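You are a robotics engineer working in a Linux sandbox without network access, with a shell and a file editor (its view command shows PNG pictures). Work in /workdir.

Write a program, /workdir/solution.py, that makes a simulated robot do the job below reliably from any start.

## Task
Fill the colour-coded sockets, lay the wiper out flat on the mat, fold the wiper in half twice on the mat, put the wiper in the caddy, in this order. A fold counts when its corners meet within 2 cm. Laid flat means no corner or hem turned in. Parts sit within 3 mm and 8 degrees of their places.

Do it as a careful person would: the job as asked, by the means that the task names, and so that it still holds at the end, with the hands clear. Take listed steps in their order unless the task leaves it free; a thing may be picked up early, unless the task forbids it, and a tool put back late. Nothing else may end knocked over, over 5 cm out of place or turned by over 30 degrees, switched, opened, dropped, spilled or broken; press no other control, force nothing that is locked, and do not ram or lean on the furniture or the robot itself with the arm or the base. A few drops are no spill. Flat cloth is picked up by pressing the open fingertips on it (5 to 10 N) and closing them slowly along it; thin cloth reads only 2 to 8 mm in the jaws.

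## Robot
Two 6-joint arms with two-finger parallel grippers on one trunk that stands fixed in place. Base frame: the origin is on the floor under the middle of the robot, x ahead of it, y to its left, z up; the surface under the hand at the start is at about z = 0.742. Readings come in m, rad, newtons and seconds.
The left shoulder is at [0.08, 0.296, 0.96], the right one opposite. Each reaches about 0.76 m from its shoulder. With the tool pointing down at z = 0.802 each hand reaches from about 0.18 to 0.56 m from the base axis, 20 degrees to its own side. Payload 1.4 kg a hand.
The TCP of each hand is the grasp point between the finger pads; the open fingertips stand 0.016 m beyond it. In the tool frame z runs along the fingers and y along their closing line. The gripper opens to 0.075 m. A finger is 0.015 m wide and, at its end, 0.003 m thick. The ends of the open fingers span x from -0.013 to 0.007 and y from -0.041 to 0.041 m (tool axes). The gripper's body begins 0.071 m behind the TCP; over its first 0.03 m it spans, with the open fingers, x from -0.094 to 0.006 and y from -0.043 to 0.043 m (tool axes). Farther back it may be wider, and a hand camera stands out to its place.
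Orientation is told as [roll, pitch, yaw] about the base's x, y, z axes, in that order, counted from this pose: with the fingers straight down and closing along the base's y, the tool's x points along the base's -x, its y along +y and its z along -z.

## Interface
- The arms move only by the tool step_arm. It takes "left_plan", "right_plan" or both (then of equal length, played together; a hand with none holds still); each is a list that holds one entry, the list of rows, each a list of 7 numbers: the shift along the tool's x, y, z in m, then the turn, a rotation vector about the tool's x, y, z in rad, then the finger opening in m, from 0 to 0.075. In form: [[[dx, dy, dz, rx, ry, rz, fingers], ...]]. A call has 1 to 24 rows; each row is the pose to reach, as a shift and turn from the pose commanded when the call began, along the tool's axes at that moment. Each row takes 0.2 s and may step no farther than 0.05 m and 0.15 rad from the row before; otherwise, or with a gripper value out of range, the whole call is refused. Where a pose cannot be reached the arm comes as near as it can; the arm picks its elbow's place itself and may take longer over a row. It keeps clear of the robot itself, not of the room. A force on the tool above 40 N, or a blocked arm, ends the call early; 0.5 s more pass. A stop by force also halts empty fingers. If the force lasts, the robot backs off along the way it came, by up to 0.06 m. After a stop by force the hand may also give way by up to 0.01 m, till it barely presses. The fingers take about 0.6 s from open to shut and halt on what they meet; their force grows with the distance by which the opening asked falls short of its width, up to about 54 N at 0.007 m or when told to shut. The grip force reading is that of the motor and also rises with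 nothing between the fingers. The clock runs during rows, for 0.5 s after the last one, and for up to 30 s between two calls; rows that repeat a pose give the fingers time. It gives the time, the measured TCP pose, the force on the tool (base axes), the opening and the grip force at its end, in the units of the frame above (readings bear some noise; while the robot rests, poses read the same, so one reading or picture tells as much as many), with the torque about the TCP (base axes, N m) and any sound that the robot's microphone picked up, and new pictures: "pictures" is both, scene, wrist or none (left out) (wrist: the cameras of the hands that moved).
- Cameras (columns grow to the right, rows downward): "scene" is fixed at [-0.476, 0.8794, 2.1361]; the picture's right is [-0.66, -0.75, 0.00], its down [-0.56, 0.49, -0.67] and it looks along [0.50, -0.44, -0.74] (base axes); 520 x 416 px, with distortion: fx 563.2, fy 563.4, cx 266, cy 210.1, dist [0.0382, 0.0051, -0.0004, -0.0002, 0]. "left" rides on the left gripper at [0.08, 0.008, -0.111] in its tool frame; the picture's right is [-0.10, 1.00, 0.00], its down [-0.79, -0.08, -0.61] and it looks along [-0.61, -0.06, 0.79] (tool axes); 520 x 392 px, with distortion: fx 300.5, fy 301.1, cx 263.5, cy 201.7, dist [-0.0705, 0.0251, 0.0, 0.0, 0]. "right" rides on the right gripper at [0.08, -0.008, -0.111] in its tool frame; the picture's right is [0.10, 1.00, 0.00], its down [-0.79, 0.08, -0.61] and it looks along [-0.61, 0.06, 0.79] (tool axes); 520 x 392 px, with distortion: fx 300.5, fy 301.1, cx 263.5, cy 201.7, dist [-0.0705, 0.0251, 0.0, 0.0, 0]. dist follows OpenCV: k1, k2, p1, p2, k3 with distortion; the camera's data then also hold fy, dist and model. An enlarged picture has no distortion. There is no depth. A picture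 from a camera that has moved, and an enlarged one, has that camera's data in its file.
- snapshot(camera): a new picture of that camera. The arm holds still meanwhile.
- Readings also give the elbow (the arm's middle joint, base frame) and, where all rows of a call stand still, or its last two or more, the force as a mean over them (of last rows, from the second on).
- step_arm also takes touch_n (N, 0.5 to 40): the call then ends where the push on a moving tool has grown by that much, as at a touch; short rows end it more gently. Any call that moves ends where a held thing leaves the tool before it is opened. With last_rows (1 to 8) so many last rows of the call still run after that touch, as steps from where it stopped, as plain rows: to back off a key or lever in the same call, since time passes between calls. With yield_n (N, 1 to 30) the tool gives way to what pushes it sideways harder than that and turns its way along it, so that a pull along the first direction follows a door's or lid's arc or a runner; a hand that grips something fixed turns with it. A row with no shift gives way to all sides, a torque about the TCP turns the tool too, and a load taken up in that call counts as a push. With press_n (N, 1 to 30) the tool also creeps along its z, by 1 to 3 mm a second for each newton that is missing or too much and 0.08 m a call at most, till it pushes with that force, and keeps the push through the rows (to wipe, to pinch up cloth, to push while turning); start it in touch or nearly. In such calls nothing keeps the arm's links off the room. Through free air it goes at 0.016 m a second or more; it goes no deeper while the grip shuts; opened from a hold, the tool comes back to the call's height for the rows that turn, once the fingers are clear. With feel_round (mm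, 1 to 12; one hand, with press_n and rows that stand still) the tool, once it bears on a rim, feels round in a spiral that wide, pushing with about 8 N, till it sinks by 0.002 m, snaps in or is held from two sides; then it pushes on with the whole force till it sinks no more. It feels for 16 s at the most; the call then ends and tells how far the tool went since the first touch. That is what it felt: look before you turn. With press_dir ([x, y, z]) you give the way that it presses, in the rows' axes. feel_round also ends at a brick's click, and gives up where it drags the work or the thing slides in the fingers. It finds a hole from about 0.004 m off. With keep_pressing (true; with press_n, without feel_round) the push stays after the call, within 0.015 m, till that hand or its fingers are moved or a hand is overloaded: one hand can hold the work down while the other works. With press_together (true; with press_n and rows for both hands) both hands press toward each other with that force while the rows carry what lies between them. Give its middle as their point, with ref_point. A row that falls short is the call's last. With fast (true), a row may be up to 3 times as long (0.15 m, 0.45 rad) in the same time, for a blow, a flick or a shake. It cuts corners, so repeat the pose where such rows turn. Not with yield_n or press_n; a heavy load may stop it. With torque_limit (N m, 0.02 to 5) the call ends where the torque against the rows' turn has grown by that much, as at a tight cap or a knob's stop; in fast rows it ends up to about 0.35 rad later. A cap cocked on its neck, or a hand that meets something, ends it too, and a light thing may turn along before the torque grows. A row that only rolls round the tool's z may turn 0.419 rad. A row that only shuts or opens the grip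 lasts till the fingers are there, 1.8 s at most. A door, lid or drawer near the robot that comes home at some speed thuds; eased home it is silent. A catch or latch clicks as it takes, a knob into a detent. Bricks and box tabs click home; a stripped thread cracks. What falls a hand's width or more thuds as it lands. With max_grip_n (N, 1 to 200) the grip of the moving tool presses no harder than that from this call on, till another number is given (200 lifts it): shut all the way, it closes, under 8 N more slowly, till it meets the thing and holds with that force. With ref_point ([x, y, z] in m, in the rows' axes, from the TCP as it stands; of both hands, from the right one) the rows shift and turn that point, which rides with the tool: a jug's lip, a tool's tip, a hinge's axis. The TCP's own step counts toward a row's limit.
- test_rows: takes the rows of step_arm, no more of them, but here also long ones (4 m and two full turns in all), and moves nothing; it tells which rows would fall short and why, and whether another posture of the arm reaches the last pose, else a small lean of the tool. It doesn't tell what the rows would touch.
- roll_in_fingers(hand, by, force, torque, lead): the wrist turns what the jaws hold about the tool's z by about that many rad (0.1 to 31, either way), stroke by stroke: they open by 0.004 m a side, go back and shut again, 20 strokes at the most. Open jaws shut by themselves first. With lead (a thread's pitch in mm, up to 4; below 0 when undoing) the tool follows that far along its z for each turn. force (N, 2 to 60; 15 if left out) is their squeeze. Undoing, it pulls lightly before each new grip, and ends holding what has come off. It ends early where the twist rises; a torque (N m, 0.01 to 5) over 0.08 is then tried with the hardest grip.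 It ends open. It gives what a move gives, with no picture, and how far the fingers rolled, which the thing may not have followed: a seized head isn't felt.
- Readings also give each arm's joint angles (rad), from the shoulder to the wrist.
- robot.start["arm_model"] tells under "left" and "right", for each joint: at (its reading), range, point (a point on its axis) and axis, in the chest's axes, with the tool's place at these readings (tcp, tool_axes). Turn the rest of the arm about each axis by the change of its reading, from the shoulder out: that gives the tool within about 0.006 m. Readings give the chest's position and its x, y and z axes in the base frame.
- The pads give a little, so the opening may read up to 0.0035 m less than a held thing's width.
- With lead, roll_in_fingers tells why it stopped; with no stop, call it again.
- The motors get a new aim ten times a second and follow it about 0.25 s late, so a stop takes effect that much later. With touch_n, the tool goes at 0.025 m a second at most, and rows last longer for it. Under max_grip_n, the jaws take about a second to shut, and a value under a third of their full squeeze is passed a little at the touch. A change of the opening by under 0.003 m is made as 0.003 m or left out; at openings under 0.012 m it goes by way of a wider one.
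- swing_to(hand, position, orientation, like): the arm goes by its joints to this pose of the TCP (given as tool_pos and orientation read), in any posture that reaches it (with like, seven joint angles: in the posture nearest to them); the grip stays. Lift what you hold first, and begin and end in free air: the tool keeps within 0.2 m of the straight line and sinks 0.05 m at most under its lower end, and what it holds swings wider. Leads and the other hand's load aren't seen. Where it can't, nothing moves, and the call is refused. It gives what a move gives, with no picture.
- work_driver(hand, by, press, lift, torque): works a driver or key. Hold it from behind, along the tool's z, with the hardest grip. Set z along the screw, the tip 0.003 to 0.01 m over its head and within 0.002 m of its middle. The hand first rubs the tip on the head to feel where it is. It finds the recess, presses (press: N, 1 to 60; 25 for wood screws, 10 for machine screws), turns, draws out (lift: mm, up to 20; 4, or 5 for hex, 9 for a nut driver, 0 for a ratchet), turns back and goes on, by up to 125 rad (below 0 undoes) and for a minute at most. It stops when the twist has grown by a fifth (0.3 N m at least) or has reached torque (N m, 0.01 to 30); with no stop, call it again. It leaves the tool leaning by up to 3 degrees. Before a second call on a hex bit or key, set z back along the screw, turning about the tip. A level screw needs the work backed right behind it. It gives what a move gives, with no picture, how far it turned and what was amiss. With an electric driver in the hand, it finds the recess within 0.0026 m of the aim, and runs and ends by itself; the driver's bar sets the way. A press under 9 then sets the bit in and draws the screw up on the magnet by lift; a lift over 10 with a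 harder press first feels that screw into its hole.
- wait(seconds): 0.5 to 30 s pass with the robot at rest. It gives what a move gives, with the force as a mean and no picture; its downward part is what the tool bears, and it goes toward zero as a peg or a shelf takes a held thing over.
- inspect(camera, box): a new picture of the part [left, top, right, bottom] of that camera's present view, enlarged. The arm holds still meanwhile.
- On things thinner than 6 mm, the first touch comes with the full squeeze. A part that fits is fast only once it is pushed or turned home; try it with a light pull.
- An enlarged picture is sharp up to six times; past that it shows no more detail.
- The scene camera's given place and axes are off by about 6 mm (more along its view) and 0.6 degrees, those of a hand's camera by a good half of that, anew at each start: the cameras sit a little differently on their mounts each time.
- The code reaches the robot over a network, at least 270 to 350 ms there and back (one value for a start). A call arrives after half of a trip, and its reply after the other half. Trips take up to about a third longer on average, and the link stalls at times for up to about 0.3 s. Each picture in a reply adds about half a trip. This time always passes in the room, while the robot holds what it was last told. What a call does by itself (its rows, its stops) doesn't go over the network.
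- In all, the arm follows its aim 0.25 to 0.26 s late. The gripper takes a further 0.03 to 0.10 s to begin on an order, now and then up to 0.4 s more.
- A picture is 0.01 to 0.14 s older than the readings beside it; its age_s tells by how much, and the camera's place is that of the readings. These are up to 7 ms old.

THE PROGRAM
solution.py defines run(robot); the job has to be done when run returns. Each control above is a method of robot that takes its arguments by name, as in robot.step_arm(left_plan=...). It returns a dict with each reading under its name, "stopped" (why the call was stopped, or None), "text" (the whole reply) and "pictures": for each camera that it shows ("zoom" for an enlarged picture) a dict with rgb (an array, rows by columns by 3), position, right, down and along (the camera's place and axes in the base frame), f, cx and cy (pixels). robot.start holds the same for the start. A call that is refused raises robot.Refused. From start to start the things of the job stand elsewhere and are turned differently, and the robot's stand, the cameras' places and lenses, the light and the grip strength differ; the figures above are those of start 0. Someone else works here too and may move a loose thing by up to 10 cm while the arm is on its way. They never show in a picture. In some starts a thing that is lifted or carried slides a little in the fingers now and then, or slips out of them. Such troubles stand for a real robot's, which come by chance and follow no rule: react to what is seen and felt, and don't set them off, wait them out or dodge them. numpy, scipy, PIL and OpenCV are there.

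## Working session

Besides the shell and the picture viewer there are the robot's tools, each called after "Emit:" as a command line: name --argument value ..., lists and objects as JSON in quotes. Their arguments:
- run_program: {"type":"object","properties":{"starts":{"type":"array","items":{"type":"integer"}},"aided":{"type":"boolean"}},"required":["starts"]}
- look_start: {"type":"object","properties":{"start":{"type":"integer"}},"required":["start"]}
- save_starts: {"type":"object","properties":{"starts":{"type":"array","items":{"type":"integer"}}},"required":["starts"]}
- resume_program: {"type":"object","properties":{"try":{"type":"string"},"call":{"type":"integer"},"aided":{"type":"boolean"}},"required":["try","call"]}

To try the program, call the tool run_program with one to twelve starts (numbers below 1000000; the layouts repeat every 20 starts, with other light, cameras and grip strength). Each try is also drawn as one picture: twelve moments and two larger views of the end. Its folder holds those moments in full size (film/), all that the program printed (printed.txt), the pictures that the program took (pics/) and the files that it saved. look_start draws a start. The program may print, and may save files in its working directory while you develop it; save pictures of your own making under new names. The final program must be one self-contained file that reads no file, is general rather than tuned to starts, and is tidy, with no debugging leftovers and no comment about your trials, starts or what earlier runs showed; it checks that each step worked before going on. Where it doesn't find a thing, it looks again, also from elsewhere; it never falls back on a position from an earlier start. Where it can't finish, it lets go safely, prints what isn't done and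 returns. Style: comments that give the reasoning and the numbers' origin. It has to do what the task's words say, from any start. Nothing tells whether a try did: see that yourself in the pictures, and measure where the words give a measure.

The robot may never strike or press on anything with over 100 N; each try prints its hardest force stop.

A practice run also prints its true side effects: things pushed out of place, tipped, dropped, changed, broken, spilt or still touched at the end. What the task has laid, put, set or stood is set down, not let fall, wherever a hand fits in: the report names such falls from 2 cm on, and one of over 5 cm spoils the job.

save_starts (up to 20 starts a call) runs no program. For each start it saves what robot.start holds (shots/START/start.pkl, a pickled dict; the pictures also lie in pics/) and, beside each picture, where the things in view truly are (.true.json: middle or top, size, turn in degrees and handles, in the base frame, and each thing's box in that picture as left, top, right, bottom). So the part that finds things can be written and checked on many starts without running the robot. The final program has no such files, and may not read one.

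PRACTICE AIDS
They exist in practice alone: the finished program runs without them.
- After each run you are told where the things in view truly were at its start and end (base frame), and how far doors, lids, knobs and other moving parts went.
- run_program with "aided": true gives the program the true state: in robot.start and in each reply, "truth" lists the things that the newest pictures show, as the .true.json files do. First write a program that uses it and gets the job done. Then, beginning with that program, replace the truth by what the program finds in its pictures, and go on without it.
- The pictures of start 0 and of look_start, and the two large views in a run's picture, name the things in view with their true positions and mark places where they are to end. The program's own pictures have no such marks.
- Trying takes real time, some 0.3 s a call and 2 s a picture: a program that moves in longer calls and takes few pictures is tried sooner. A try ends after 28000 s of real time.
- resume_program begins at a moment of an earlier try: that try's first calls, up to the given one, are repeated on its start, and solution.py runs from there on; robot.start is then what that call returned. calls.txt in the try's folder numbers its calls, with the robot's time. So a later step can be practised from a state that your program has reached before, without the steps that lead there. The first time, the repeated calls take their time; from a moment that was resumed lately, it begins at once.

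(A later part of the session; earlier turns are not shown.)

```bash
cd /workdir && cat src/65_folding.py
```

```text
# ---------------------------------------------------------------------------------------------
# Steps 2 to 4: the wiper is laid out, folded twice and put away
# ---------------------------------------------------------------------------------------------

# Least widths in the fingers.  Empty they read 0; two layers of cloth read 2 mm, three 2.8 and four 3.8.
TWO_LAYERS, THREE_LAYERS, FOUR_LAYERS = 0.0012, 0.0024, 0.0035
OVER_RIM = STRIP_Z + 0.032      # held any lower, the drooping packet pushes the caddy along


def touching(xy, R):
    """Where the fingertips rest on cloth; a leaning tip meets it with its edge, 7 mm off its line."""
    return at(xy, MAT_Z + 0.001 + 0.007 * abs(R[2, 0]))


def facing_in(ahead, side, lean=0.0):
    """Axes of a hand that faces the other one and closes along `ahead`; leaning that way, it reaches farther.

    Tilted by 0.45, the two grippers' bodies stay 3 cm apart when their tips are 13 cm apart.
    """
    return turn(-lean * at(across(ahead), 0)) @ tool(angle_of(-side * across(ahead)), 0.45)


def polyline(corners, steps):
    """Rows along straight pieces between corners, no entry changing by more than its step."""
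    corners = np.array(corners, float)
    return [row for a, b in zip(corners, corners[1:])
            for row in np.linspace(a, b, int(np.max(np.abs(b - a) / steps)) + 2)[1:]]


class Folding:
    def __init__(self, rig, kitting):
        self.rig, self.kitting = rig, kitting
        self.near_edge, self.right_edge = rig.mat - MAT_HALF
        self.place = rig.mat + [-0.03, -0.33]       # where the wiper is expected
        self.ahead = np.array([1.0, 0.0])           # about the direction of its long side as it lay flat
        self.z = HEM_Z                              # the height of its outline
        self.smoothed = 0                           # the packet's hems have been flattened at so many corners
        self.askew = False                          # its top hem has been seen to fall short
        self.caddy_seen = False                     # since the packet was last moved toward it
        self.mishaps = 0                            # moves in a row that have gone wrong
        self.scoops = 0                             # grips that have missed some of the packet's layers
        self.nudges = 0                             # moves of the packet where it has caught on the caddy
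        self.short = np.inf                         # by how much its top hem fell short before the last pull

    # -- Looking

    def view(self, arm, target):
        """A picture with the target in the part of it that the fingers leave free; after a mishap, from elsewhere."""
        yaw, height = arm.outward(target) + (0, -0.3, 0.5)[self.mishaps % 3], 0.96 - 0.02 * (self.mishaps % 3)
        for tilt in np.arange(-0.1, 0.7, 0.1):
            R = tool(yaw, tilt)
            p = at(target + target - arm.camera_at(at(target, height), R).on_plane([260, 120], MAT_Z), height)
            while p[0] < 0.25:      # keeps the camera off the robot's own deck
                p[0] += 0.01
            if arm.ease(p, R) > 0.03:
                self.rig.fly({arm: (p, R, OPEN)}, hold=1)
                return [self.rig.look(arm)]
        return []

    def survey(self):
        """Finds the wiper, and looks from more places until its whole hem has been seen."""
        arm, z = self.rig.left if self.place[1] > self.rig.mat[1] + 0.06 else self.rig.right, self.z
        self.clear_for(arm)
        cameras = self.view(arm, self.place)
        search = [self.place + shift for shift in ([0, -0.2], [0.15, 0], [0, 0.2], [-0.15, 0])] + [self.rig.mat]
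        for _ in range(8):
            outline = Outline(cameras, self.place, z) if cameras else None
            if outline and outline.found:
                self.place = outline.centre
                if len(outline.unseen) < 4:
                    break
                # The next view is aimed where most of the hem is still hidden.
                target = outline.unseen[(dist(outline.unseen[:, None], outline.unseen) < 0.1).sum(1).argmax()]
            elif search:
                target = search.pop(0)
            cameras += self.view(arm, target)
        if not (outline and outline.found):
            raise Unfinished("the wiper is nowhere to be seen")
        self.ahead = outline.facing(self.ahead).ahead
        return outline

    def clear_for(self, arm):
        other = self.rig.right if arm is self.rig.left else self.rig.left
        if other.pose[0][1] * other.side < 0.4:
            park(self.rig, other)

    # -- Touching

    def hover(self, spots, opening, outline):
        """Goes above {arm: (place, axes)}, and checks from there that the wiper is still as the outline has it."""
        self.rig.fly({arm: (at(xy, MAT_Z + 0.06), R, opening) for arm, (xy, R) in spots.items()}, hold=1)
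        cameras = [self.rig.look(arm) for arm in spots]
        if not all(outline.agrees(camera) for camera in cameras):
            raise Unfinished("the wiper is no longer where it was")
        return cameras

    def press(self, spots, opening, force):
        """Sets open fingertips down at {arm: (place, axes)}; returns the places commanded."""
        self.rig.fly({arm: (touching(xy, R) + 0.012 * UP, R, opening) for arm, (xy, R) in spots.items()}, pace=0.015)
        aims = {arm: touching(xy + 0.7 * (xy - arm.pose[0][:2]), R) for arm, (xy, R) in spots.items()}
        self.go({arm: [(aims[arm], R, opening, force * share) for share in (0, 0.3, 0.6, 1, 1)]
                 for arm, (_, R) in spots.items()})
        return aims

    def go(self, paths):
        stopped = self.rig.follow(paths)
        if stopped:
            raise Unfinished(f"a move with the wiper was cut short: {stopped}")

    def close(self, paths):
        """Like go, for closing fingers: a pleat that buckles between them can pass for a lost hold and end the call."""
        for _ in range(4):
            if not self.rig.follow(paths):
                return
            gap = max(min(arm.width for arm in paths), 0)
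            paths = {arm: [row for row in path if row[2] <= gap] for arm, path in paths.items()}

    def pinch(self, spots, opening, force, sound, shift=(0, 0)):
        """Presses on the wiper and closes slowly along it, while the hands move by `shift`.

        Unless each hand's hold is then `sound`, the fingers smooth the cloth out again.
        """
        aims = self.press(spots, opening, force)

        def paths(rows, back=1.0):
            return {arm: [(aims[arm] + at(shift, 0) * (1 - back * gap / opening), R, gap, force * share)
                          for gap, share in rows] for arm, (_, R) in spots.items()}

        self.close(paths([(opening, 1)] + polyline([(opening, 1), (0, 1)], 0.0045) + [(0, 1)] * 3))
        if not all([sound(arm) for arm in spots]):
            # Friction holds the hands back by 12 mm, and a finger that pushed the cloth that far would raise a ridge.
            self.rig.follow(paths(polyline([(0, 1), (opening, 1), (opening, 0)], [0.0045, 0.5]), back=1.7))
            raise Unfinished("the fingers didn't catch a clean pleat")
        self.go(paths([(0, 0.5), (0, 0)]))

    def even_pleat(self, arm):
        """Whether the hem lies flat on both sides of the shut fingers; a fingertip can ruck up a second pleat."""
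        p, R = arm.pose
        steps = plane_grid([0, 0.025], [0.04, 0.02], 0.001)
        red = red_on_plane([self.rig.look(arm)], at(p[:2] + steps @ unit(R[:2, [1, 0]].T), HEM_Z))[1]
        hem = (red * steps[..., 1]).max(1)[np.abs(steps[:, 0, 0]) > 0.012]
        return arm.width > TWO_LAYERS and np.ptp(hem) < 0.009

    def check_hold(self, arms):
        for arm in arms:
            if arm.width < TWO_LAYERS:
                raise Unfinished(f"the {arm.name} hand has no hold on the wiper")

    def rise(self, *arms):
        self.rig.withdraw(arms, 0.8, pace=0.015)

    def tilt_for(self, arm, spots, turns):
        """The yaws and the least tilt with which a hand follows these spots on the mat and turns."""
        yaws = turns + np.mean([arm.outward(xy) for xy in spots] - turns)
        some = np.linspace(0, len(spots) - 1, 4).astype(int)
        return yaws, max(arm.least_tilt([at(spots[i], MAT_Z), at(spots[i], MAT_Z + 0.06)], yaws[i]) for i in some)

    def rub(self, arm, way, opening):
        """Sets open fingertips down, takes them through a list of (place, axes) pressing lightly, and lifts them."""
        self.press({arm: way[0]}, opening, 3)
        self.go({arm: [(touching(xy, R), R, opening, 3) for xy, R in way]})
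        # Friction leaves the soft arm about 8 mm behind.
        xy, R = way[-1]
        beyond = touching(2 * xy - arm.pose[0][:2], R), R, opening, 3
        self.go({arm: [beyond, beyond, (touching(xy, R), R, opening, 0)]})
        self.rise(arm)

    def drag(self, arm, outline, spots, yaws, tilt, opening):
        """Slides the wiper under open fingertips, which go through the spots and yaws.

        They hold it better than the mat does, so it follows them like a card.
        """
        way = [(xy, tool(yaw, tilt)) for xy, yaw in zip(spots, yaws)]
        self.clear_for(arm)
        self.hover({arm: way[0]}, opening, outline)
        self.rub(arm, way, opening)
        self.place = spots[-1] + turned(outline.centre - spots[0], yaws[-1] - yaws[0])
        self.ahead = turned(outline.ahead, yaws[-1] - yaws[0])

    def slide(self, outline, offset, stations):
        """Slides the folded wiper, held at an offset from its centre, through (x, y, turn) stations."""
        stations = [(*outline.centre, 0)] + stations
        rows = np.array(stations[:1] + polyline(stations, [0.015, 0.015, 0.08]))
        spots = rows[:, :2] + turned(offset, rows[:, 2])
        plans = {arm: self.tilt_for(arm, spots, rows[:, 2]) for arm in self.rig.arms}
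        arm = min(plans, key=lambda arm: plans[arm][1] + 0.05 * arm.side)   # the right one is farther from the parts
        self.drag(arm, outline, spots, *plans[arm], OPEN)

    def tow(self, outline, goal, angle):
        """Draws the flat wiper to a goal and turns it by an angle.

        One layer buckles if it is pushed or twisted.  So it is held far to the front, at a spot
        behind which it swings by the angle of its own accord, as a trailer does.
        """
        holds = plane_grid([0, 0], outline.size / 2 - 0.026, 0.01).reshape(-1, 2) @ [outline.ahead, outline.left]
        travels = goal + turned(holds, angle) - outline.centre - holds
        shares = np.linspace(0, 1, int(dist(travels, 0).max() / 0.015) + 3)
        spots, turns = outline.centre + holds + shares[:, None, None] * travels, np.zeros((len(shares), len(holds)))
        for i in range(1, len(shares)):
            # 0.008 m2 stands for the wiper's size; it comes from summing the friction over its area.
            levers = (across(turned(holds, turns[i - 1])) * travels).sum(1) * shares[1]
            turns[i] = turns[i - 1] + levers / (0.008 + dist(holds, 0) ** 2)
        # A pressing fingertip can catch on the mat's edge, so a hold ends before it would cross that.
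        inside = (MAT_HALF - np.abs(spots - self.rig.mat)).min(-1)
        free = (inside * np.sign(inside[0]) > 0.019) & (spots[..., 0] > self.near_edge + 0.02)
        ends = np.cumprod(free & (dist(spots, self.rig.right.foot) < 0.61), 0).sum(0) - 1
        lead, length = (holds * unit(travels)).sum(1), dist(travels, 0) * shares[ends]
        cost = np.abs(angle - turns[ends, np.arange(len(ends))]) - 8 * lead * length + 20 * np.maximum(0.03 - lead, 0)
        usable = np.nonzero((ends > 0) & (length > 0.015))[0]
        for i in usable[np.argsort(cost[usable])][:60:3]:
            way = spots[:ends[i] + 1, i]
            yaws, tilt = self.tilt_for(self.rig.right, way, turns[:ends[i] + 1, i])
            if tilt < 0.7:
                return self.drag(self.rig.right, outline, way, yaws, tilt, 0.016)
        raise Unfinished("the wiper is out of reach")

    # -- Step 2: flat on the mat

    def lay_out(self, outline):
        """One move toward the flat wiper's place on the mat; says whether it is there already.

        A hem that meets the mat's 2 mm step head on is turned under.  So one corner is lifted over
        the step, and the hem then climbs it slantwise, starting from that corner.
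        """
        mat = self.rig.mat
        # At x = 0.48 both hands reach it well and have room to lay the first fold toward the robot.
        goal = np.array([np.clip(0.48, mat[0] - 0.04, mat[0] + 0.04), mat[1] - 0.03])
        # The left hand has the longer way to its hem, and is to get there with 2.5 cm to spare.
        R = facing_in(heading(0), 1)
        while goal[1] < mat[1] and self.rig.left.ease(at(goal + [0.022, 0.096], MAT_Z), R) < 0.03:
            goal[1] += 0.005
        angle, onto = angle_of(outline.ahead), outline.corners[[0, 3], 1] - self.right_edge
        if dist(outline.centre, goal) < 0.025 and abs(angle) < 0.15:
            return True
        # The far corner leads if it is the nearer to the mat, unless it would have to be lifted out of reach.
        end = 1 if angle > 0 and (onto[1] > 0.004 or mat[0] < 0.5) else -1

        def slanted(least, x, pick, depth):
            """Tows until the hem slants by `least`, with the corner that `pick` picks so deep on the mat."""
            slant = end * max(end * angle, least) - angle
            offsets = turned(outline.corners - outline.centre, slant)
            self.tow(outline, np.array([max(x, self.near_edge + 0.02 - offsets[:, 0].min()),
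                                        self.right_edge + depth - pick(offsets[[0, 3], 1])]), slant)

        # Drawn by its near corner, the wiper swings toward the table's edge; by its far one, out of reach.
        x = self.near_edge + 0.21 if end > 0 else goal[0]
        if onto.min() > 0.01:
            self.tow(outline, goal, -angle)
        elif onto.max() > 0.06:         # there is room for the fingers on the mat
            slanted(max(abs(angle), 0.3) + 0.1, outline.centre[0], min, 0.04)
        elif onto.max() > 0.004:
            slanted(0.3, outline.centre[0], max, 0.095)
        elif onto.max() < -0.06 or end * angle < 0.05 or end * (outline.centre[0] - x) > 0.04:
            slanted(0.15, x, max, -0.025)
        else:
            self.lift_corner(outline, end, 0.07 - onto.max())
        return False

    def stretch(self, outline):
        """Draws a pleat out of the unfolded wiper, by one end of the side that has lost most length."""
        arm, ends, options = self.rig.right, np.roll(outline.corners, -1, 0), []
        lost = WIPER[[1, 0, 1, 0]] - dist(outline.corners, ends)
        a, b = outline.corners[lost.argmax()], ends[lost.argmax()]
        for end, way in ((a, unit(a - b)), (b, unit(b - a))):
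            spots = end + 0.03 * across(unit(b - a)) + np.linspace(-0.04, lost.max() - 0.02, 7)[:, None] * way
            yaws, tilt = self.tilt_for(arm, spots, np.zeros(len(spots)))
            inside = (MAT_HALF - np.abs(spots - self.rig.mat)).min(1)
< truncated lines 270-372 >
        end_left = unit(far[0] - far[1])
        ahead = -across(end_left)
        end = far.mean(0) - opening * ahead
        swing(shares[11:], end, end_left, self.lean_for(hands(end, end_left), ahead, 0.012))

        # The hem stands up between the fingers.  The near one stays in front of it while they open, and
        # then passes on above it, so that it springs out flat.
        lean = self.lean_for(hands(end + 0.036 * ahead, end_left), ahead, 0.04)
        for shift, height in (0.002, 0.016), (0.013, 0.028):
            middle = at(end + shift * ahead, height) + 0.045 / 2 * at(np.cos(lean) * ahead, np.sin(lean))
            rig.fly(poses(middle[:2], end_left, middle[2], lean, 0.045), pace=0.005)
        rig.fly(poses(end, end_left, 0.13, lean, None))
        self.place, self.z, self.smoothed = end - 0.015 * ahead, PACKET_Z, 0

    def turn_packet(self, outline):
        """Turns the packet so that its last fold faces the tray; says whether it does already."""
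        angle = wrap(self.kitting.caddy.yaw - angle_of(outline.ahead))
        if abs(angle) < 0.3:
            return True
        self.slide(outline, np.zeros(2), [(*outline.centre, angle)])
        return False

    def pin(self, arm, side, spot, outline, tilt, stages):
        """Pins the packet with a hand's left (1) or right (-1) fingertip.

        Returns the path on which that one stays while the other goes through (opening, roll, force) stages.
        """
        yaw, (gap, roll, force) = angle_of(outline.ahead), stages[0]
        middle, R = spot - side * gap / 2 * outline.left, tool(yaw, tilt, roll)
        self.rig.fly({arm: (at(middle, MAT_Z + 0.035), R, gap)})
        tip = self.press({arm: (middle, R)}, gap, force)[arm] + side * gap / 2 * R[:, 1] + 0.0035 * UP
        rows = [(tool(yaw, tilt, roll), gap, force) for gap, roll, force in polyline(stages, [0.004, 0.05, 1.5])]
        return {arm: [(tip - side * gap / 2 * R[:, 1], R, gap, force) for R, gap, force in rows]}

    def flatten_hem(self, outline, end):
        """Takes out what the pinch leaves in the upper layers at the near (-1) or far (1) corner.

        A ruck is brushed out to the hem.  A kink 15 mm from the hem, pressed flat, springs back to 45 degrees, so
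        it is bent the other way: one fingertip holds the hem down and draws it toward the other, raising an arch.
        """
        rig, arm, left, yaw = self.rig, self.rig.right, outline.left, angle_of(outline.ahead)
        hem = outline.corners[1 + (end > 0)] - 0.016 * end * outline.ahead
        tilt = max(arm.least_tilt([at(hem + inset * left, MAT_Z + z) for z in (0, 0.06)], yaw, roll=roll)
                   for inset, roll in ((0.07, -0.15), (0.03, 0)))

        def stroke(spot, *stages):
            self.go(self.pin(arm, 1, spot, outline, tilt, stages))
            rig.withdraw([arm], MAT_Z + 0.035, pace=0.015)

        self.clear_for(arm)
        self.hover({arm: (hem, tool(yaw, tilt))}, 0.012, outline)
        for _ in range(3):
            # These rolls keep the brushing finger 3 mm above the pinning one, just touching the top layer.
            stroke(hem + OPEN * left, (0.012, -0.15, 4), (0.03, -0.1, 4), (OPEN, -0.05, 4), (OPEN, -0.05, 4),
                   (OPEN, -0.05, 0))
            # The stroke can take the whole packet along by a centimetre, so its edge is measured again too.
            rig.fly({arm: (at(hem, MAT_Z + 0.06), tool(yaw, tilt), 0.012)}, hold=1)
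            camera = rig.look(arm)
            hem = edge_seen(camera, hem, -left)
            top = top_hem_seen(camera, hem, left, 0.032)
            if dist(top, hem) < 0.014:
                break
        stroke(top + 0.033 * left, (0.012, -0.15, 4), (0.034, -0.15, 4), (0.034, 0, 4), (0.034, 0, 4),
               (0.023, 0, 4), (0.023, 0, 4), (0.034, 0, 4), (0.034, 0, 0))
        self.rise(arm)

    # -- Step 4: into the caddy

    def tray_plan(self):
        """How far along the tray the packet is to lie, and the hand's tilts on the mat and in the tray.

        A tilted hand reaches farther, but its camera then hangs low over the parts in their sockets.
        """
        arm, caddy, things, options = self.rig.left, self.kitting.caddy, self.kitting.things(), []
        way = (-0.05, OVER_RIM), (0, STRIP_Z + 0.01), (0.04, TRAY_Z + 0.01), (0.07, TRAY_Z + 0.006)
        for along in np.arange(0.13, 0.195, 0.01):      # the packet then has a centimetre to spare at each end
            def tilt(aside, least):
                points = [at(caddy.place([along, aside]), z) for z in (TRAY_Z, OVER_RIM)]
                return arm.least_tilt(points, caddy.yaw, least)

            first = tilt(-0.135, 0)
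            last = tilt(0.075, tilt(-0.05, max(first - 0.2, 0)))    # a greater change would twist the packet
            room = min(hand_room(at(caddy.place([along, aside]), z), tool(caddy.yaw, last), 0.03, things)
                       for aside, z in way)
            options.append((min(room, 0.02) - 0.1 * first - 0.1 * abs(along - 0.15), along, first, last))
        return max(options)[1:]

    def line_up(self, outline):
        """Slides the packet abreast of the tray, with room for a leaning hand; says whether it is there already."""
        caddy = self.kitting.caddy
        goal, angle = caddy.place([self.tray_plan()[0], -0.355]), wrap(caddy.yaw - angle_of(outline.ahead))
        if np.all(np.abs(caddy.local(outline.centre) - caddy.local(goal)) < [0.015, 0.02]) and abs(angle) < 0.12:
            return True
        self.slide(outline, -0.025 * outline.ahead, [(*goal, angle)])
        return False

    def scoop(self, outline):
        """Takes the packet by its last fold.

        The fold is a loop whose tip stands 7 mm off the mat.  One finger slides under it like a
        spatula and the other comes down on it, so that no layer is shifted against another.
        """
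        rig, arm, left, yaw = self.rig, self.rig.left, outline.left, angle_of(outline.ahead)
        fold = outline.corners[[0, 3]].mean(0) - 0.012 * (self.scoops % 2) * outline.ahead
        # Rolled by 0.9, the gripper's body just clears the mat.  For more reach it comes in slantwise, not
        # tilted: a raised corner of the fingertip would dent the loop instead of passing under it.
        slant = arm.least_lean([at(fold - 0.035 * left, z) for z in (MAT_Z, OVER_RIM)],
                               lambda slant: tool(yaw + slant, 0, -0.9))
        R = tool(yaw + slant, 0, -0.9)
        self.clear_for(arm)
        camera, = self.hover({arm: (fold + 0.02 * left, R)}, 0.028, outline)
        edge = edge_seen(camera, fold, left)
        clearance = 0 if self.scoops else 0.001     # of the lower fingertip; pressed on the mat, it would dig in

        def pose(gap, under, lag):
            return touching(edge - under * left, R) + clearance * UP - gap / 2 * R[:, 1] + lag, R, gap

        lag = np.zeros(3)
        for height in (0.008, 0.001):
            rig.fly({arm: pose(0.028, -0.01, lag + height * UP)}, pace=0.012)
            lag += 0.7 * (pose(0.028, -0.01, height * UP)[0] - arm.pose[0])
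        rows = polyline([(0.028, -0.01), (0.028, 0.018), (0, 0.026)], [0.0045, 0.004])
        self.close({arm: [pose(*row, lag) for row in rows + rows[-1:] * 3]})
        # Of a blunt loop the fingers may catch only the outer layer, which the carry then draws askew.  But
        # each grip shifts it a little too, so after two misses that has to do.
        if arm.width < (THREE_LAYERS if self.scoops < 2 else TWO_LAYERS):
            self.scoops += 1
            self.go({arm: [pose(*row, lag) for row in rows[::-1]]})
            raise Unfinished("the fingers didn't catch all the wiper's layers")

    def put_away(self, outline):
        """Draws the packet by its last fold over the tray's rim, and lays it down inside."""
        rig, arm, caddy = self.rig, self.rig.left, self.kitting.caddy
        along, first, last = self.tray_plan()
        self.scoop(outline)

        def clear(p, R, gap):
            """The pose, raised until the hand keeps off the parts."""
            while hand_room(p, R, gap, self.kitting.things()) < 0.008:
                p = p + 0.002 * UP
            return p, R, gap

        def inside(aside, z, tilt):
            return at(caddy.place([along, aside]), z), tool(caddy.yaw, tilt)

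        # From a thin hold, or a loop that was gripped before, the packet trails 1 to 2 cm farther behind.
        aside = 0.058 if arm.width > FOUR_LAYERS and not self.scoops else 0.07
        poses = [(at(arm.pose[0], MAT_Z + 0.008), arm.pose[1]), inside(-0.135, OVER_RIM, first),
                 inside(-0.05, OVER_RIM, last), inside(aside, TRAY_Z + 0.01, last)]
        self.caddy_seen = False
        self.go({arm: [clear(*pose, 0) for pose in glide(poses, 0.012)]})
        self.check_hold([arm])
        # The inner finger stays where it is, and the outer one stops short of the wall.
        rig.move({arm: clear(*inside(aside + 0.008, TRAY_Z + 0.01, last), 0.02)}, pace=0.006, hold=2)
        self.rise(arm)
        self.place = caddy.place([along, 0])

    def settle(self, outline):
        """Slides a packet that lies across the rim on into the tray or, if it is mostly outside, back."""
        arm, caddy = self.rig.left, self.kitting.caddy
        self.nudges, self.short = self.nudges + 1, np.inf
        if self.nudges > 4:
            raise Unfinished("the wiper won't lie within the tray")
        along, first, last = self.tray_plan()
        here, aside = caddy.local(outline.centre)
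        # It is held 4 cm off its middle, away from the rim, and no nearer to the parts than when it is put in.
        hold, goal, tilt = (0.04, 0.04, last) if aside > -0.1 else (-0.04, -0.25, first)
        rows = [(max(here, along), min(aside + hold, 0.06), 0),
                (along + max(along - here, 0), goal, wrap(caddy.yaw - angle_of(outline.ahead)))]
        rows = np.array(rows[:1] + polyline(rows, [0.015, 0.015, 0.08]))
        spots, yaws = caddy.place(rows[:, :2]), caddy.yaw + rows[:, 2] - rows[-1, 2] / 2
        tilt = arm.least_tilt([at(xy, MAT_Z + z) for xy in spots[[0, -1]] for z in (0, 0.06)], caddy.yaw, tilt)
        self.drag(arm, outline, spots, yaws, tilt, 0.02)

    def even_up(self, outline):
        """Draws the top layers out to the hem if the carry has shifted them; says whether they are even already.

        The tray's floor, unlike the mat, holds the bottom layer better than the layers hold one another.  The
        fingers press on the packet's middle: near the open corner they would take the second layer along.
        """
        rig, arm, caddy, left = self.rig, self.rig.left, self.kitting.caddy, outline.left
        hem, yaw = outline.corners[2] - 0.025 * outline.ahead, angle_of(outline.ahead)
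        points = [at(hem + inset * left, MAT_Z + z) for inset in (0, 0.06) for z in (0, 0.06)]
        rig.fly({arm: (at(hem, MAT_Z + 0.06), tool(yaw, arm.least_tilt(points, yaw)), 0.012)}, hold=1)
        camera = rig.look(arm)
        hem = edge_seen(camera, hem, -left)
        short = (top_hem_seen(camera, hem, left, 0.054) - hem) @ left
        # The top corner stands about 13 mm high, which leaves 15 mm of the task's 2 cm.  Layers that lie askew
        # also leave a notch in the outline, where even ones leave 11 mm at most.
        self.askew = short > 0.015 or outline.flaw()[1].max() > 0.013
        # A step that a pull hardly changes lies between the two top layers; more pulls would draw both too far.
        if short < 0.008 or short > self.short - 0.004:
            return True
        here, aside = caddy.local(outline.centre)
        start = caddy.place([max(here, self.tray_plan()[0]), aside])       # no nearer to the parts than when put in
        end = start - (short + 0.004) * left      # the top layer lags the fingers by that much or more
        tilt = arm.least_tilt([at(xy, MAT_Z + z) for xy in (start, end) for z in (0, 0.06)], caddy.yaw)
        spots = np.array([start] + polyline([start, end], 0.006))
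        self.drag(arm, outline, spots, np.full(len(spots), caddy.yaw), tilt, 0.012)
        self.short = short
        return False

    # -- The order of the work

    def recover(self):
        """After a mishap: lowers what is still held, lets go of it and gets the hands clear."""
        rig = self.rig
        for arm in rig.arms:
            p, R = arm.pose
            if arm.gap < 0.005 and arm.width > 0.001:
                rig.move({arm: (at(p, min(p[2], self.kitting.floor_at(p) + 0.012)), R, 0)}, pace=0.012)
        rig.grip({arm: np.clip(arm.width, 0.03, OPEN) for arm in rig.arms}, rows=4)
        self.rise(*rig.arms)
        rig.withdraw(rig.arms, 0.87)

    def advance(self):
        """Looks how far the work has got, and makes the next move; says whether it is all done."""
        outline, caddy = self.survey(), self.kitting.caddy
        folds = outline.folds()
        ready = self.smoothed == 2
        if ready and not self.caddy_seen:
            self.kitting.run()      # makes sure of the parts again, and finds where the caddy now stands
            self.caddy_seen = True
        on_caddy = ready and caddy.within(CADDY_BOX, outline.corners).any()
        # A top hem that only touches the tray's wall shows up to 8 mm beyond it, because it stands high.
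        if on_caddy and not caddy.within(TRAY_BOX, outline.corners, 0.012).all():
            self.settle(outline)
        elif on_caddy and not self.even_up(outline):
            return False
        elif folds is None and outline.area > 0.75 * WIPER.prod():
            self.stretch(outline)
        elif folds is None:
            raise Unfinished("the wiper lies neither flat nor evenly folded")
        elif folds == 0:
            if self.lay_out(outline):
                self.fold_first(outline)
        elif folds == 1:
            if self.turn_strip(outline):
                self.fold_second(outline)
        elif on_caddy:
            return True
        elif not ready:
            if self.turn_packet(outline):
                self.flatten_hem(outline, (1, -1)[self.smoothed])
                self.smoothed += 1
        elif self.line_up(outline):
            self.put_away(outline)
        return False

    def run(self):
        """Lays the wiper out, folds it twice and puts it away; without mishaps that takes about 12 moves."""
        for _ in range(30):
            try:
                if self.mishaps:
                    self.recover()
                if self.advance():
                    break
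                self.mishaps = 0
            except Unfinished as mishap:
                self.mishaps += 1
                if self.mishaps > 5:
                    raise
                print(f"trying again: {mishap}")
        else:
            raise Unfinished("the wiper's moves don't lead to the goal")
        if self.askew:
            raise Unfinished("it is in the caddy, but its corners don't seem to meet within 2 cm")
```

```bash
cd /workdir && sed -n 268,375p src/65_folding.py; cat src/90_run.py; cat drift.py; cat cdev.py | head -80; cat c2.py; cat corners2.py
```

```text
            yaws, tilt = self.tilt_for(arm, spots, np.zeros(len(spots)))
            inside = (MAT_HALF - np.abs(spots - self.rig.mat)).min(1)
            options.append((min((inside * np.sign(inside[0])).min(), 0.04) - 0.1 * tilt, spots, yaws, tilt))
        self.drag(arm, outline, *max(options, key=lambda option: option[0])[1:], 0.016)

    def lift_corner(self, outline, end, by):
        """Pinches up the near (-1) or far (1) left corner, and lays it down again farther to the left."""
        arm, left, yaw = self.rig.right, outline.left, angle_of(outline.ahead)
        corner, inset = outline.corners[3 * (end > 0)], 0.022 * end * outline.ahead + 0.027 * left
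        swing = 2.5 * end * by      # rad a metre: see tow
        R = tool(yaw, max(arm.least_tilt([at(corner - inset + [0, k * by], MAT_Z + z) for z in (0, 0.06)],
                                         yaw + k * swing) for k in (0, 1)))
        camera, = self.hover({arm: (corner - inset, R)}, 0.04, outline)
        xy = corner_seen(camera, corner, unit(inset)) - inset
        self.pinch({arm: (xy, R)}, 0.04, 7, lambda arm: arm.width > TWO_LAYERS, -0.02 * left)
        start = xy - 0.02 * left
        goal, R_goal = start + [0, by], turn(swing * UP) @ R
        rows = polyline([(*start, 0.004, 0), (*start, 0.024, 0), (*(goal - [0, 0.01]), 0.024, swing),
                         (*goal, 0.014, swing), (*goal, 0.004, swing)], [0.01, 0.01, 0.008, 0.1])
        self.go({arm: [(at(row, MAT_Z + row[2]), turn(row[3] * UP) @ R, 0) for row in rows]})
        # Opening under pressure, the outer finger draws the pleat out again; the hand moves on to take up slack.
        rows = polyline([(0, 0), (0, 5), (0.04, 5), (0.04, 0)], [0.004, 1.5])
        self.go({arm: [(touching(goal + gap / 2 * (turned(left, swing) + [0, 0.7]), R_goal), R_goal, gap, force)
                       for gap, force in rows]})
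        self.rise(arm)
        self.place, self.ahead = outline.centre + [swing / 8, by / 2], turned(outline.ahead, swing)

    # -- Step 3: the folds

    def lean_for(self, spots, ahead, height):
        return max(arm.least_lean([at(xy, MAT_Z + height)], lambda lean: facing_in(ahead, arm.side, lean))
                   for arm, xy in spots.items())

    def fold_first(self, outline):
        """Lifts the wiper by the middles of its long hems, so that the halves hang together, and lays it down."""
        rig, ahead = self.rig, outline.ahead
        # The near half goes underneath and loses 2 to 8 mm on the way, most on the left; the holds make up for it.
        spots = {rig.left: outline.corners[[0, 3]].mean(0) - 0.025 * outline.left + 0.0035 * ahead,
                 rig.right: outline.corners[[1, 2]].mean(0) + 0.025 * outline.left + 0.001 * ahead}
        top = max(self.near_edge + 0.22 - outline.centre[0], 0.01)
        lean = self.lean_for({arm: xy + top * ahead for arm, xy in spots.items()}, ahead, 0.18)

        def holds(lean):
            return {arm: (xy, facing_in(ahead, arm.side, lean)) for arm, xy in spots.items()}

        self.hover(holds(self.lean_for(spots, ahead, 0.06)), 0.04, outline)
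        self.pinch(holds(0), 0.04, 7, self.even_pleat)
        # The halves hang 14 to 17 cm long.  Their hems are first brushed along the mat until they trail, and
        # then kept taut on the way down; set down slack, the lower hem would be rolled under.
        way = [(0, 0.18), (0, 0.17), (0.07, 0.137), (0.12, 0.1), (0.165, 0.052), (0.19, 0.015), (0.21, 0.006)]
        rows = polyline([(0, 0.005, 0)] + [(top - back, height, lean * (1 - back / 0.21)) for back, height in way],
                        [0.011, 0.011, 0.1])
        self.go({arm: [(at(xy + shift * ahead, MAT_Z + height), facing_in(ahead, arm.side, lean), 0)
                       for shift, height, lean in rows] for arm, xy in spots.items()})
        self.check_hold(spots)
        rig.grip({arm: 0.04 for arm in spots}, rows=4)
        self.rise(*spots)
        self.place = outline.centre + (top - 0.135) * ahead

    def turn_strip(self, outline):
        """Slides the strip to where the second fold is made: pointing ahead, its open side to the left."""
        # Nearer than 0.26 the hands would meet the robot's deck; farther left, the parts in their sockets.
        goal = np.array([max(0.26, self.near_edge + 0.015) + WIPER[1] / 2, self.rig.mat[1]])
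        angle = np.pi / 2 - angle_of(outline.ahead)
        if dist(outline.centre, goal) < 0.014 and abs(angle) < 0.1:
            return True
        # While it turns, its corners are to stay on the mat.
        pivot = np.maximum(goal, self.rig.mat - MAT_HALF + 0.175)
        stations = [(*pivot, 0), (*pivot, angle)] if abs(angle) > 0.3 else []
        self.slide(outline, np.zeros(2), stations + [(*goal, angle)])
        return False

    def fold_second(self, outline):
        """Carries the strip's near end over onto its far end."""
        rig, ahead, left = self.rig, -outline.left, outline.ahead
        near, far = outline.corners[[3, 0]].mean(0), outline.corners[[2, 1]]
        opening = 0.04      # of the fingers; as much cloth goes into the pleat, and comes out of it again

        def hands(middle, left):
            return {arm: middle + arm.side * (outline.size[0] / 2 - 0.021) * left for arm in rig.arms}

        def poses(middle, left, height, lean, gap):
            return {arm: (at(xy, MAT_Z + height), facing_in(-across(left), arm.side, lean), gap)
                    for arm, xy in hands(middle, left).items()}

        def swing(shares, end, end_left, lean):
            """An arch 7.5 cm high, well within the 10 cm of cloth between the fingers and the fold."""
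            path = [poses(start + k * (end - start), unit(left + k * (end_left - left)),
                          0.006 + 0.008 * k + 0.15 * np.sqrt(k - k * k), lean * k, 0) for k in shares]
            self.go({arm: [row[arm] for row in path] for arm in rig.arms})
            self.check_hold(rig.arms)

        # The inner fingers pin the strip and the outer ones, from 5 mm beyond it, push its hem toward
        # them: so both layers buckle.
        start = near + (opening - 0.005) * ahead
        holds = {arm: (xy, facing_in(ahead, arm.side, 0.05))
                 for arm, xy in hands(start - opening / 2 * ahead, left).items()}
        self.hover(holds, opening, outline)
        self.pinch(holds, opening, 8, lambda arm: arm.width > THREE_LAYERS, opening / 2 * ahead)
        shares = (1 - np.cos(np.linspace(0, np.pi, 25)[1:])) / 2
        swing(shares[:11], far.mean(0) - opening * ahead, left, 0)

        # Pinching draws the far end a centimetre or two out of place, so it is measured again from half way.
        far = np.array([corner_seen(rig.look(arm), xy, unit(ahead + arm.side * left))
                        for arm, xy in zip(rig.arms, far)])
        end_left = unit(far[0] - far[1])
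        ahead = -across(end_left)
        end = far.mean(0) - opening * ahead


# ---------------------------------------------------------------------------------------------
# The job
# ---------------------------------------------------------------------------------------------

def run(robot):
    rig = Rig(robot)
    work = kitting = Kitting(rig)
    undone = "filling the sockets, and all that is to be done with the wiper"
    try:
        calibrate(rig)
        kitting.run()
        park(rig, rig.left)
        work, undone = Folding(rig, kitting), "getting the wiper, folded twice, into the caddy"
        work.run()
        print("done: the parts are in their sockets and the folded wiper is in the caddy")
    except Exception as reason:     # whatever has gone wrong, the hands must still let go and get clear
        print(f"not done: {undone} ({reason})")
        with suppress(Unfinished):
            work.recover()
    with suppress(Unfinished):
        park(rig, *rig.arms)
        if rig.scene.p[1] > 0:      # seen from the left, the parked hand would hide the finished caddy
            rig.fly({rig.left: (np.array([0.3, 0.05, 0.96]), tool(0), OPEN)})
import pickle,sys,numpy as np
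from lib import *
def series(d,arm='right'):
    L=pickle.load(open(d+'/log.pkl','rb'))
    rd=lambda o:(np.array(o[arm+'_tool_pos']),Rotation.from_euler('xyz',o[arm+'_orientation']).as_matrix()@DOWN)
    p,R=rd(L[0][2]); out=[]
    for i,(n,k,o) in enumerate(L):
        if n=='swing_to' and k['hand']==arm: p=np.array(k['position']); R=Rotation.from_euler('xyz',k['orientation']).as_matrix()@DOWN; out.append((i,'SWING'))
        if n=='step_arm':
            if arm+'_plan' in k:
                r=np.array(k[arm+'_plan'][0][-1]); p,R=p+R@r[:3],R@turn(r[3:6])
                q,S=rd(o); out.append((i,len(k[arm+'_plan'][0]),o['time_s'],np.round(q,3).tolist(),'err',np.round((q-p)*1e3,1).tolist(),np.round(np.degrees(rotvec(S@R.T)),1).tolist(),'g',o[arm+'_finger_gap'],'fz',o[arm+'_ft_force'][2],o['stopped']))
            if o['stopped']: p,R=rd(o); out.append((i,'STOP',o['stopped']))
    return out
if __name__=='__main__':
    for r in series(sys.argv[1],sys.argv[4] if len(sys.argv)>4 else 'right'):
        if int(sys.argv[2])<=r[0]<=int(sys.argv[3]): print(*r)
def truth(rig):
    rig.robot.inspect(camera='scene',box=[0,0,520,416]); t=rig.robot.truth['wiper']; W=np.array(t['own_corners']); W[:,:2]+=offset(rig); return W,t
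def now(rig): return max(o.get('time_s',0) for _,_,o in rig.robot.log)
def rep(rig,tag,o=None):
    W,t=truth(rig); s=f"{rig.robot.base+len(rig.robot.log)-1} {tag} t{now(rig):.0f} "+str(np.round((W-[0,0,MAT_Z])*1000).astype(int).tolist()).replace(' ','')+f" top{(t['top_z']-MAT_Z)*1e3:.0f} w{rig.left.width*1e3:.1f},{rig.right.width*1e3:.1f}"
    if o is not None:
        f,m=o.flaw(); s+=f" | size{(o.size*1e3).round().astype(int)} flaw{f*1e3:.0f} {(m*1e3).round().astype(int)} err{(dist(W[:,None,:2],o.corners).min(1)*1e3).round().astype(int)} uns{len(o.unseen)} folds{o.folds()}"
    open('trace.txt','a').write(s+'\n')
    if VERBOSE: print(s)
    return W
SUM=[]
LAST=[np.zeros((3,3))]
def _mark(self,tag,o=None):
    if tag=='z':
        if P.get('pics'): a=self.rig.left; u,v=a.camera_at(*a.pose).pixel(a.pose[0]); self.rig.look(a,[u-100,v-70,u+100,v+80])
        return
    if tag=='zz':
        for a in self.rig.arms if P.get('pics2') else (): u,v=a.camera_at(*a.pose).pixel(a.pose[0]); self.rig.look(a,[u-110,v-60,u+110,v+105])
        return
    if tag[:4]=='even' and not VERBOSE: SUM.append(tag); return
    W=rep(self.rig,tag,o); d=np.sort(dist(W[:,None],W).ravel())*1e3; top=(self.rig.robot.truth['wiper']['top_z']-MAT_Z)*1e3
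    if o is not None:
        k=o.folds(); s=f'F{top:.0f}' if k==0 else f'S{d[6]:.0f}' if k==1 else f'P{d[-1]:.0f}' if k==2 else '?'
        if k==2:
            D=np.c_[(W[[2,3,0],:2]-W[1,:2])@np.c_[-o.left,o.ahead],W[[2,3,0],2]-W[1,2]]*1e3
            if np.abs(D-LAST[0]).max()>2.5: LAST[0]=D; s+='('+'|'.join(','.join(f'{v:.0f}' for v in r) for r in D)+')'
        SUM.append(s)
    elif tag[:3] in('in ','eve'): SUM.append(tag)
    if tag=='p2' and not getattr(self,'_p2',0): snaps(self.rig)
    if tag=='p2': self._p2=1-getattr(self,'_p2',0)
    if SNAPS and o is None: snaps(self.rig)
Folding.mark=_mark
def snaps(rig):
    for a in rig.arms: rig.look(a)
VERBOSE=1; SNAPS=0
Outline.z=PACKET_Z
_pa=Folding.put_away
def _put(self,o):
    c0=np.array(self.rig.robot.truth['caddy']['centre'][:2])
    try: _pa(self,o)
    finally: truth(self.rig); SUM.append(f"cad{dist(c0,self.rig.robot.truth['caddy']['centre'][:2])*1e3:.0f}")
Folding.put_away=_put
Arm.casts=[]

Folding.mishaps=Folding.nudges=Folding.scoops=Folding.pulls=0; Folding.askew=False
def _after(name,f):
    g=getattr(Folding,name)
    def h(self,*a,**k):
        r=g(self,*a,**k)
        try: f(self,r,*a)
        except (TypeError,KeyError,AttributeError,IndexError,ValueError) as e: print('devbug',repr(e))
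        return r
    setattr(Folding,name,h)
_after('survey',lambda s,r: s.mark('seen',r))
_after('pinch',lambda s,r,*a: (SUM.append('[%.1f,%.1f]'%(s.rig.left.width*1e3,s.rig.right.width*1e3)),s.mark('pinched')))
_after('flatten_hem',lambda s,r,*a: s.mark('flattened'))
_ths=top_hem_seen
_after('scoop',lambda s,r,*a: (SUM.append('scoop%.1f'%(s.rig.left.width*1e3)),s.mark('scooped')))
def top_hem_seen(c,near,inward,reach):
    r=_ths(c,near,inward,reach); _CAMS[-1]['ref']=r,inward; SUM.append('h%.0f'%((r-near)@inward*1e3)); return r
VERBOSE=0
def startno(): return int(os.getcwd().split('start')[-1])
_adv=Folding.advance
def _advance(self):
    checkpoint(self.rig,'wiper'); return _adv(self)
Folding.advance=_advance
def experiment(tap):
    rig=begin(tap); r,l=rig.right,rig.left; tag=rig.tag
    try:
        if tag=='start': calibrate(rig); checkpoint(rig,'cal'); tag='cal'
        if tag=='cal':
            K=rig.kit=Kitting(rig); K.run(); park(rig,l); rig.fold=Folding(rig,K)
        rig.fold.run(); park(rig,l,r)
    except (SystemExit,Unfinished) as e: print('FAILED',e)
    finally: print(*SUM)
VAR=[dict()]
import numpy as np
C={112:[[0.584, 0.212, 0.761], [0.585, 0.211, 0.745], [0.589, 0.212, 0.746], [0.589, 0.21, 0.758]],
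113:[[0.553, 0.164, 0.758], [0.552, 0.163, 0.745], [0.555, 0.163, 0.747], [0.555, 0.162, 0.757]],
114:[[0.604, 0.268, 0.757], [0.602, 0.264, 0.745], [0.603, 0.261, 0.747], [0.603, 0.264, 0.757]],
115:[[0.599, 0.215, 0.754], [0.595, 0.214, 0.745], [0.598, 0.214, 0.747], [0.6, 0.212, 0.753]],
116:[[0.645, 0.237, 0.76], [0.641, 0.228, 0.745], [0.644, 0.227, 0.747], [0.642, 0.231, 0.76]],
117:[[0.586, 0.209, 0.76], [0.584, 0.211, 0.745], [0.588, 0.21, 0.747], [0.588, 0.208, 0.759]],
118:[[0.684, 0.286, 0.759], [0.689, 0.284, 0.745], [0.69, 0.282, 0.747], [0.685, 0.283, 0.756]],
119:[[0.554, 0.208, 0.754], [0.553, 0.206, 0.745], [0.556, 0.206, 0.746], [0.553, 0.204, 0.754]],
120:[[0.552, 0.221, 0.757], [0.552, 0.219, 0.745], [0.556, 0.219, 0.746], [0.551, 0.217, 0.758]],
121:[[0.646, 0.154, 0.755], [0.642, 0.151, 0.745], [0.644, 0.151, 0.746], [0.642, 0.151, 0.759]],
122:[[0.653, 0.27, 0.755], [0.65, 0.264, 0.745], [0.652, 0.265, 0.747], [0.652, 0.266, 0.756]],
123:[[0.628, 0.164, 0.759], [0.63, 0.156, 0.745], [0.632, 0.155, 0.747], [0.627, 0.158, 0.76]]}
for k,c in C.items():
    c=np.array(c)*1000; d=np.linalg.norm(c[:,None]-c,axis=-1); d2=np.linalg.norm((c[:,None]-c)[...,:2],axis=-1)
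    print(k,'3D max %.1f  plan max %.1f'%(d.max(),d2.max()))
```

```bash
cd /workdir && ls runs/193 runs/193/* | head -60; cat dev.py
```

```text
# ======================= DEV =======================
import pickle, time as _time, traceback, glob, os
np.set_printoptions(linewidth=200, suppress=True, precision=4)
class Tap:
    def __init__(s, robot): s._r=robot; s.start=robot.start; s.Refused=robot.Refused; s.log=[('start',{},robot.start)]; s.truth={}; s._t(robot.start); s.base=0
    def _t(s,o):
        for t in o.get('truth',[]) or []: s.truth[t['name']+('_top' if 'top' in t else '')]=t
    def __getattr__(s,n):
        def f(**k):
            o=getattr(s._r,n)(**k); s.log.append((n,k,o)); s._t(o); return o
        return f
def _key(o): return np.r_[o['time_s']*0.01,o['left_joint angles'],o['right_joint angles']]
def checkpoint(rig,tag):
    r=rig.robot; o=r.wait(seconds=0.5); rig.robot=None
    n=r.base+len(r.log)-1
    blob=pickle.dumps((rig,r.start,r.truth,n,tag)); rig.robot=r
    f='/workdir/tmp/states/%d_%d'%(_time.time()*1000,os.getpid())
    open(f+'.pkl','wb').write(blob); np.save(f+'.npy',_key(o)); open('trace.txt','a').write(f'CP {tag} {n}\n')
def _rebind():
    import sys,types
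    m=sys.modules.get(Rig.__module__)
    if m is None or getattr(m,'Rig',None) is not Rig:
        m=types.ModuleType(Rig.__module__); m.__dict__.update(globals()); sys.modules[Rig.__module__]=m
def begin(tap):
    _rebind()
    if tap.start['time_s']<0.01:
        rig=Rig(tap); rig.tag='start'; return rig
    k=_key(tap.start); fs=sorted(glob.glob('/workdir/tmp/states/*.npy'))[::-1]
    d=[np.abs(np.load(f)-k).max() for f in fs]; f=fs[int(np.argmin(d))]
    now=tap.start; exact=min(d)<0.002
    if not exact:
        sp=tap._r.snapshot(camera='scene')['pictures']['scene']['position']
        for f in fs:
            rig,start,truth,n,tag=pickle.load(open(f[:-4]+'.pkl','rb'))
            if dist(rig.scene.p,sp)<1e-3: break
        else: raise SystemExit('no state')
        print('loose state',tag)
    rig,start,truth,n,tag=pickle.load(open(f[:-4]+'.pkl','rb'))
    tap.start=start; tap.truth={**truth,**tap.truth}; tap.base=n; rig.robot=tap; rig.tag=tag if exact else 'loose'
    for a in rig.arms:
        a.read(now); a.anchored=exact
        if not exact: a.command=a.read_p,a.read_R; a.gap=a.width
    return rig
def variant():
    n=int(open('/workdir/tmp/variant').read()); open('/workdir/tmp/variant','w').write(str(n+1)); print('variant',n); return n
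def offset(rig): return rig.mat-np.array(rig.robot.truth['mat_top']['top'][:2])
def peek(rig,c=None,half=0.3):
    c=at(rig.mat+[-0.05,0],0.75) if c is None else c; p=rig.scene; u,v=p.pixel(c); w=p.f*half/((c-p.p)@p.R[:,2])
    rig.robot.inspect(camera='scene',box=[int(max(u-w,0)),int(max(v-0.8*w,0)),int(min(u+w,520)),int(min(v+0.8*w,416))])
    t=rig.robot.truth.get('wiper')
    if t: return np.array(t['own_corners'])[:,:2]+offset(rig)
def tell(rig,tag,c=None,half=0.3):
    W=peek(rig,c,half); t=rig.robot.truth['wiper']; z=np.array(t['own_corners'])[:,2]-MAT_Z
    print(tag,np.round(np.c_[W,z]*1000).astype(int).tolist(),'top',round((t['top_z']-MAT_Z)*1000),t['lies_open'],'sides',np.round(dist(W,np.roll(W,1,0))*1000).astype(int),'gaps',[round(a.width*1000,1) for a in rig.arms])
    return W
_CAMS=[]; _look=Rig.look
def _spy(rig,arm,box=None):
    c=_look(rig,arm,box); r=rig.robot
    _CAMS.append(dict(cam=dict(c.__dict__),arm=arm.name,pose=arm.pose,width=arm.width,mount=arm.mount(),mat=rig.mat,truth=dict(r.truth),n=r.base+len(r.log)-1,note=getattr(rig,'note',''),zoom=box is not None)); return c
Rig.look=_spy
def run(robot):
    tap=Tap(robot)
    try: experiment(tap)
    except Exception: traceback.print_exc(limit=-3)
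    finally: pickle.dump([(n,k,{a:b for a,b in o.items() if a!='pictures'}) for n,k,o in tap.log],open('log.pkl','wb')); pickle.dump(_CAMS,open('cams.pkl','wb'))ls: cannot access 'runs/193': No such file or directory
ls: cannot access 'runs/193/*': No such file or directory
```

```bash
cd /workdir && ls; ls -d runs/19* | tail -20
```

```text
__pycache__
base.py
c1.py
c10.py
c11.py
c2.py
c3.py
c4.py
c9.py
cdev.py
corners.py
corners2.py
dev.py
drift.py
e.py
e1.py
e10.py
e11.py
e12.py
e13.py
e14.py
e15.py
e16.py
e17.py
e18.py
e19.py
e2.py
e20.py
e21.py
e22.py
e23.py
e24.py
e25.py
e26.py
e27.py
e28.py
e29.py
e3.py
e30.py
e31.py
e32.py
e33.py
e4.py
e5.py
e6.py
e7.py
e8.py
e9.py
ecloth.py
ed.py
fem.py
k1.py
k2.py
k3.py
k4.py
k5.py
kin.py
lg.py
lib.py
mine.py
mine2.py
mk.sh
montage.py
namecheck.py
off.py
p1.py
p2.py
p3.py
p4.py
pics
pv.py
runs
sheet.py
shots
show.py
solution.py
src
start0
t1.py
t10.py
t11.py
t12.py
t13.py
t14.py
t15.py
t16.py
t17.py
t18.py
t19.py
t2.py
t20.py
t21.py
t22.py
t23.py
t24.py
t25.py
t26.py
t27.py
t28.py
t29.py
t3.py
t30.py
t31.py
t32.py
t33.py
t34.py
t35.py
t36.py
t37.py
t38.py
t39.py
t4.py
t40.py
t41.py
t42.py
t43.py
t44.py
t45.py
t46.py
t47.py
t48.py
t49.py
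t5.py
t50.py
t51.py
t52.py
t53.py
t54.py
t55.py
t56.py
t57.py
t58.py
t59.py
t6.py
t7.py
t70.py
t71.py
t72.py
t73.py
t8.py
t9.py
tmp
two.py
v1.py
v2.py
vis.py
x1.py
x10.py
x11.py
x12.py
x13.py
x2.py
x3.py
x4.py
x5.py
x6.py
x7.py
x8.py
x9.py
runs/192_start128
runs/192_start129
runs/192_start130
runs/192_start131
runs/192_start132
runs/192_start133
runs/192_start134
runs/192_start135
runs/193_start128
runs/193_start132
runs/193_start51
runs/193_start52
runs/193_start61
runs/193_start64
runs/193_start66
runs/193_start70
runs/193_start72
runs/193_start74
runs/193_start78
runs/193_start98
```

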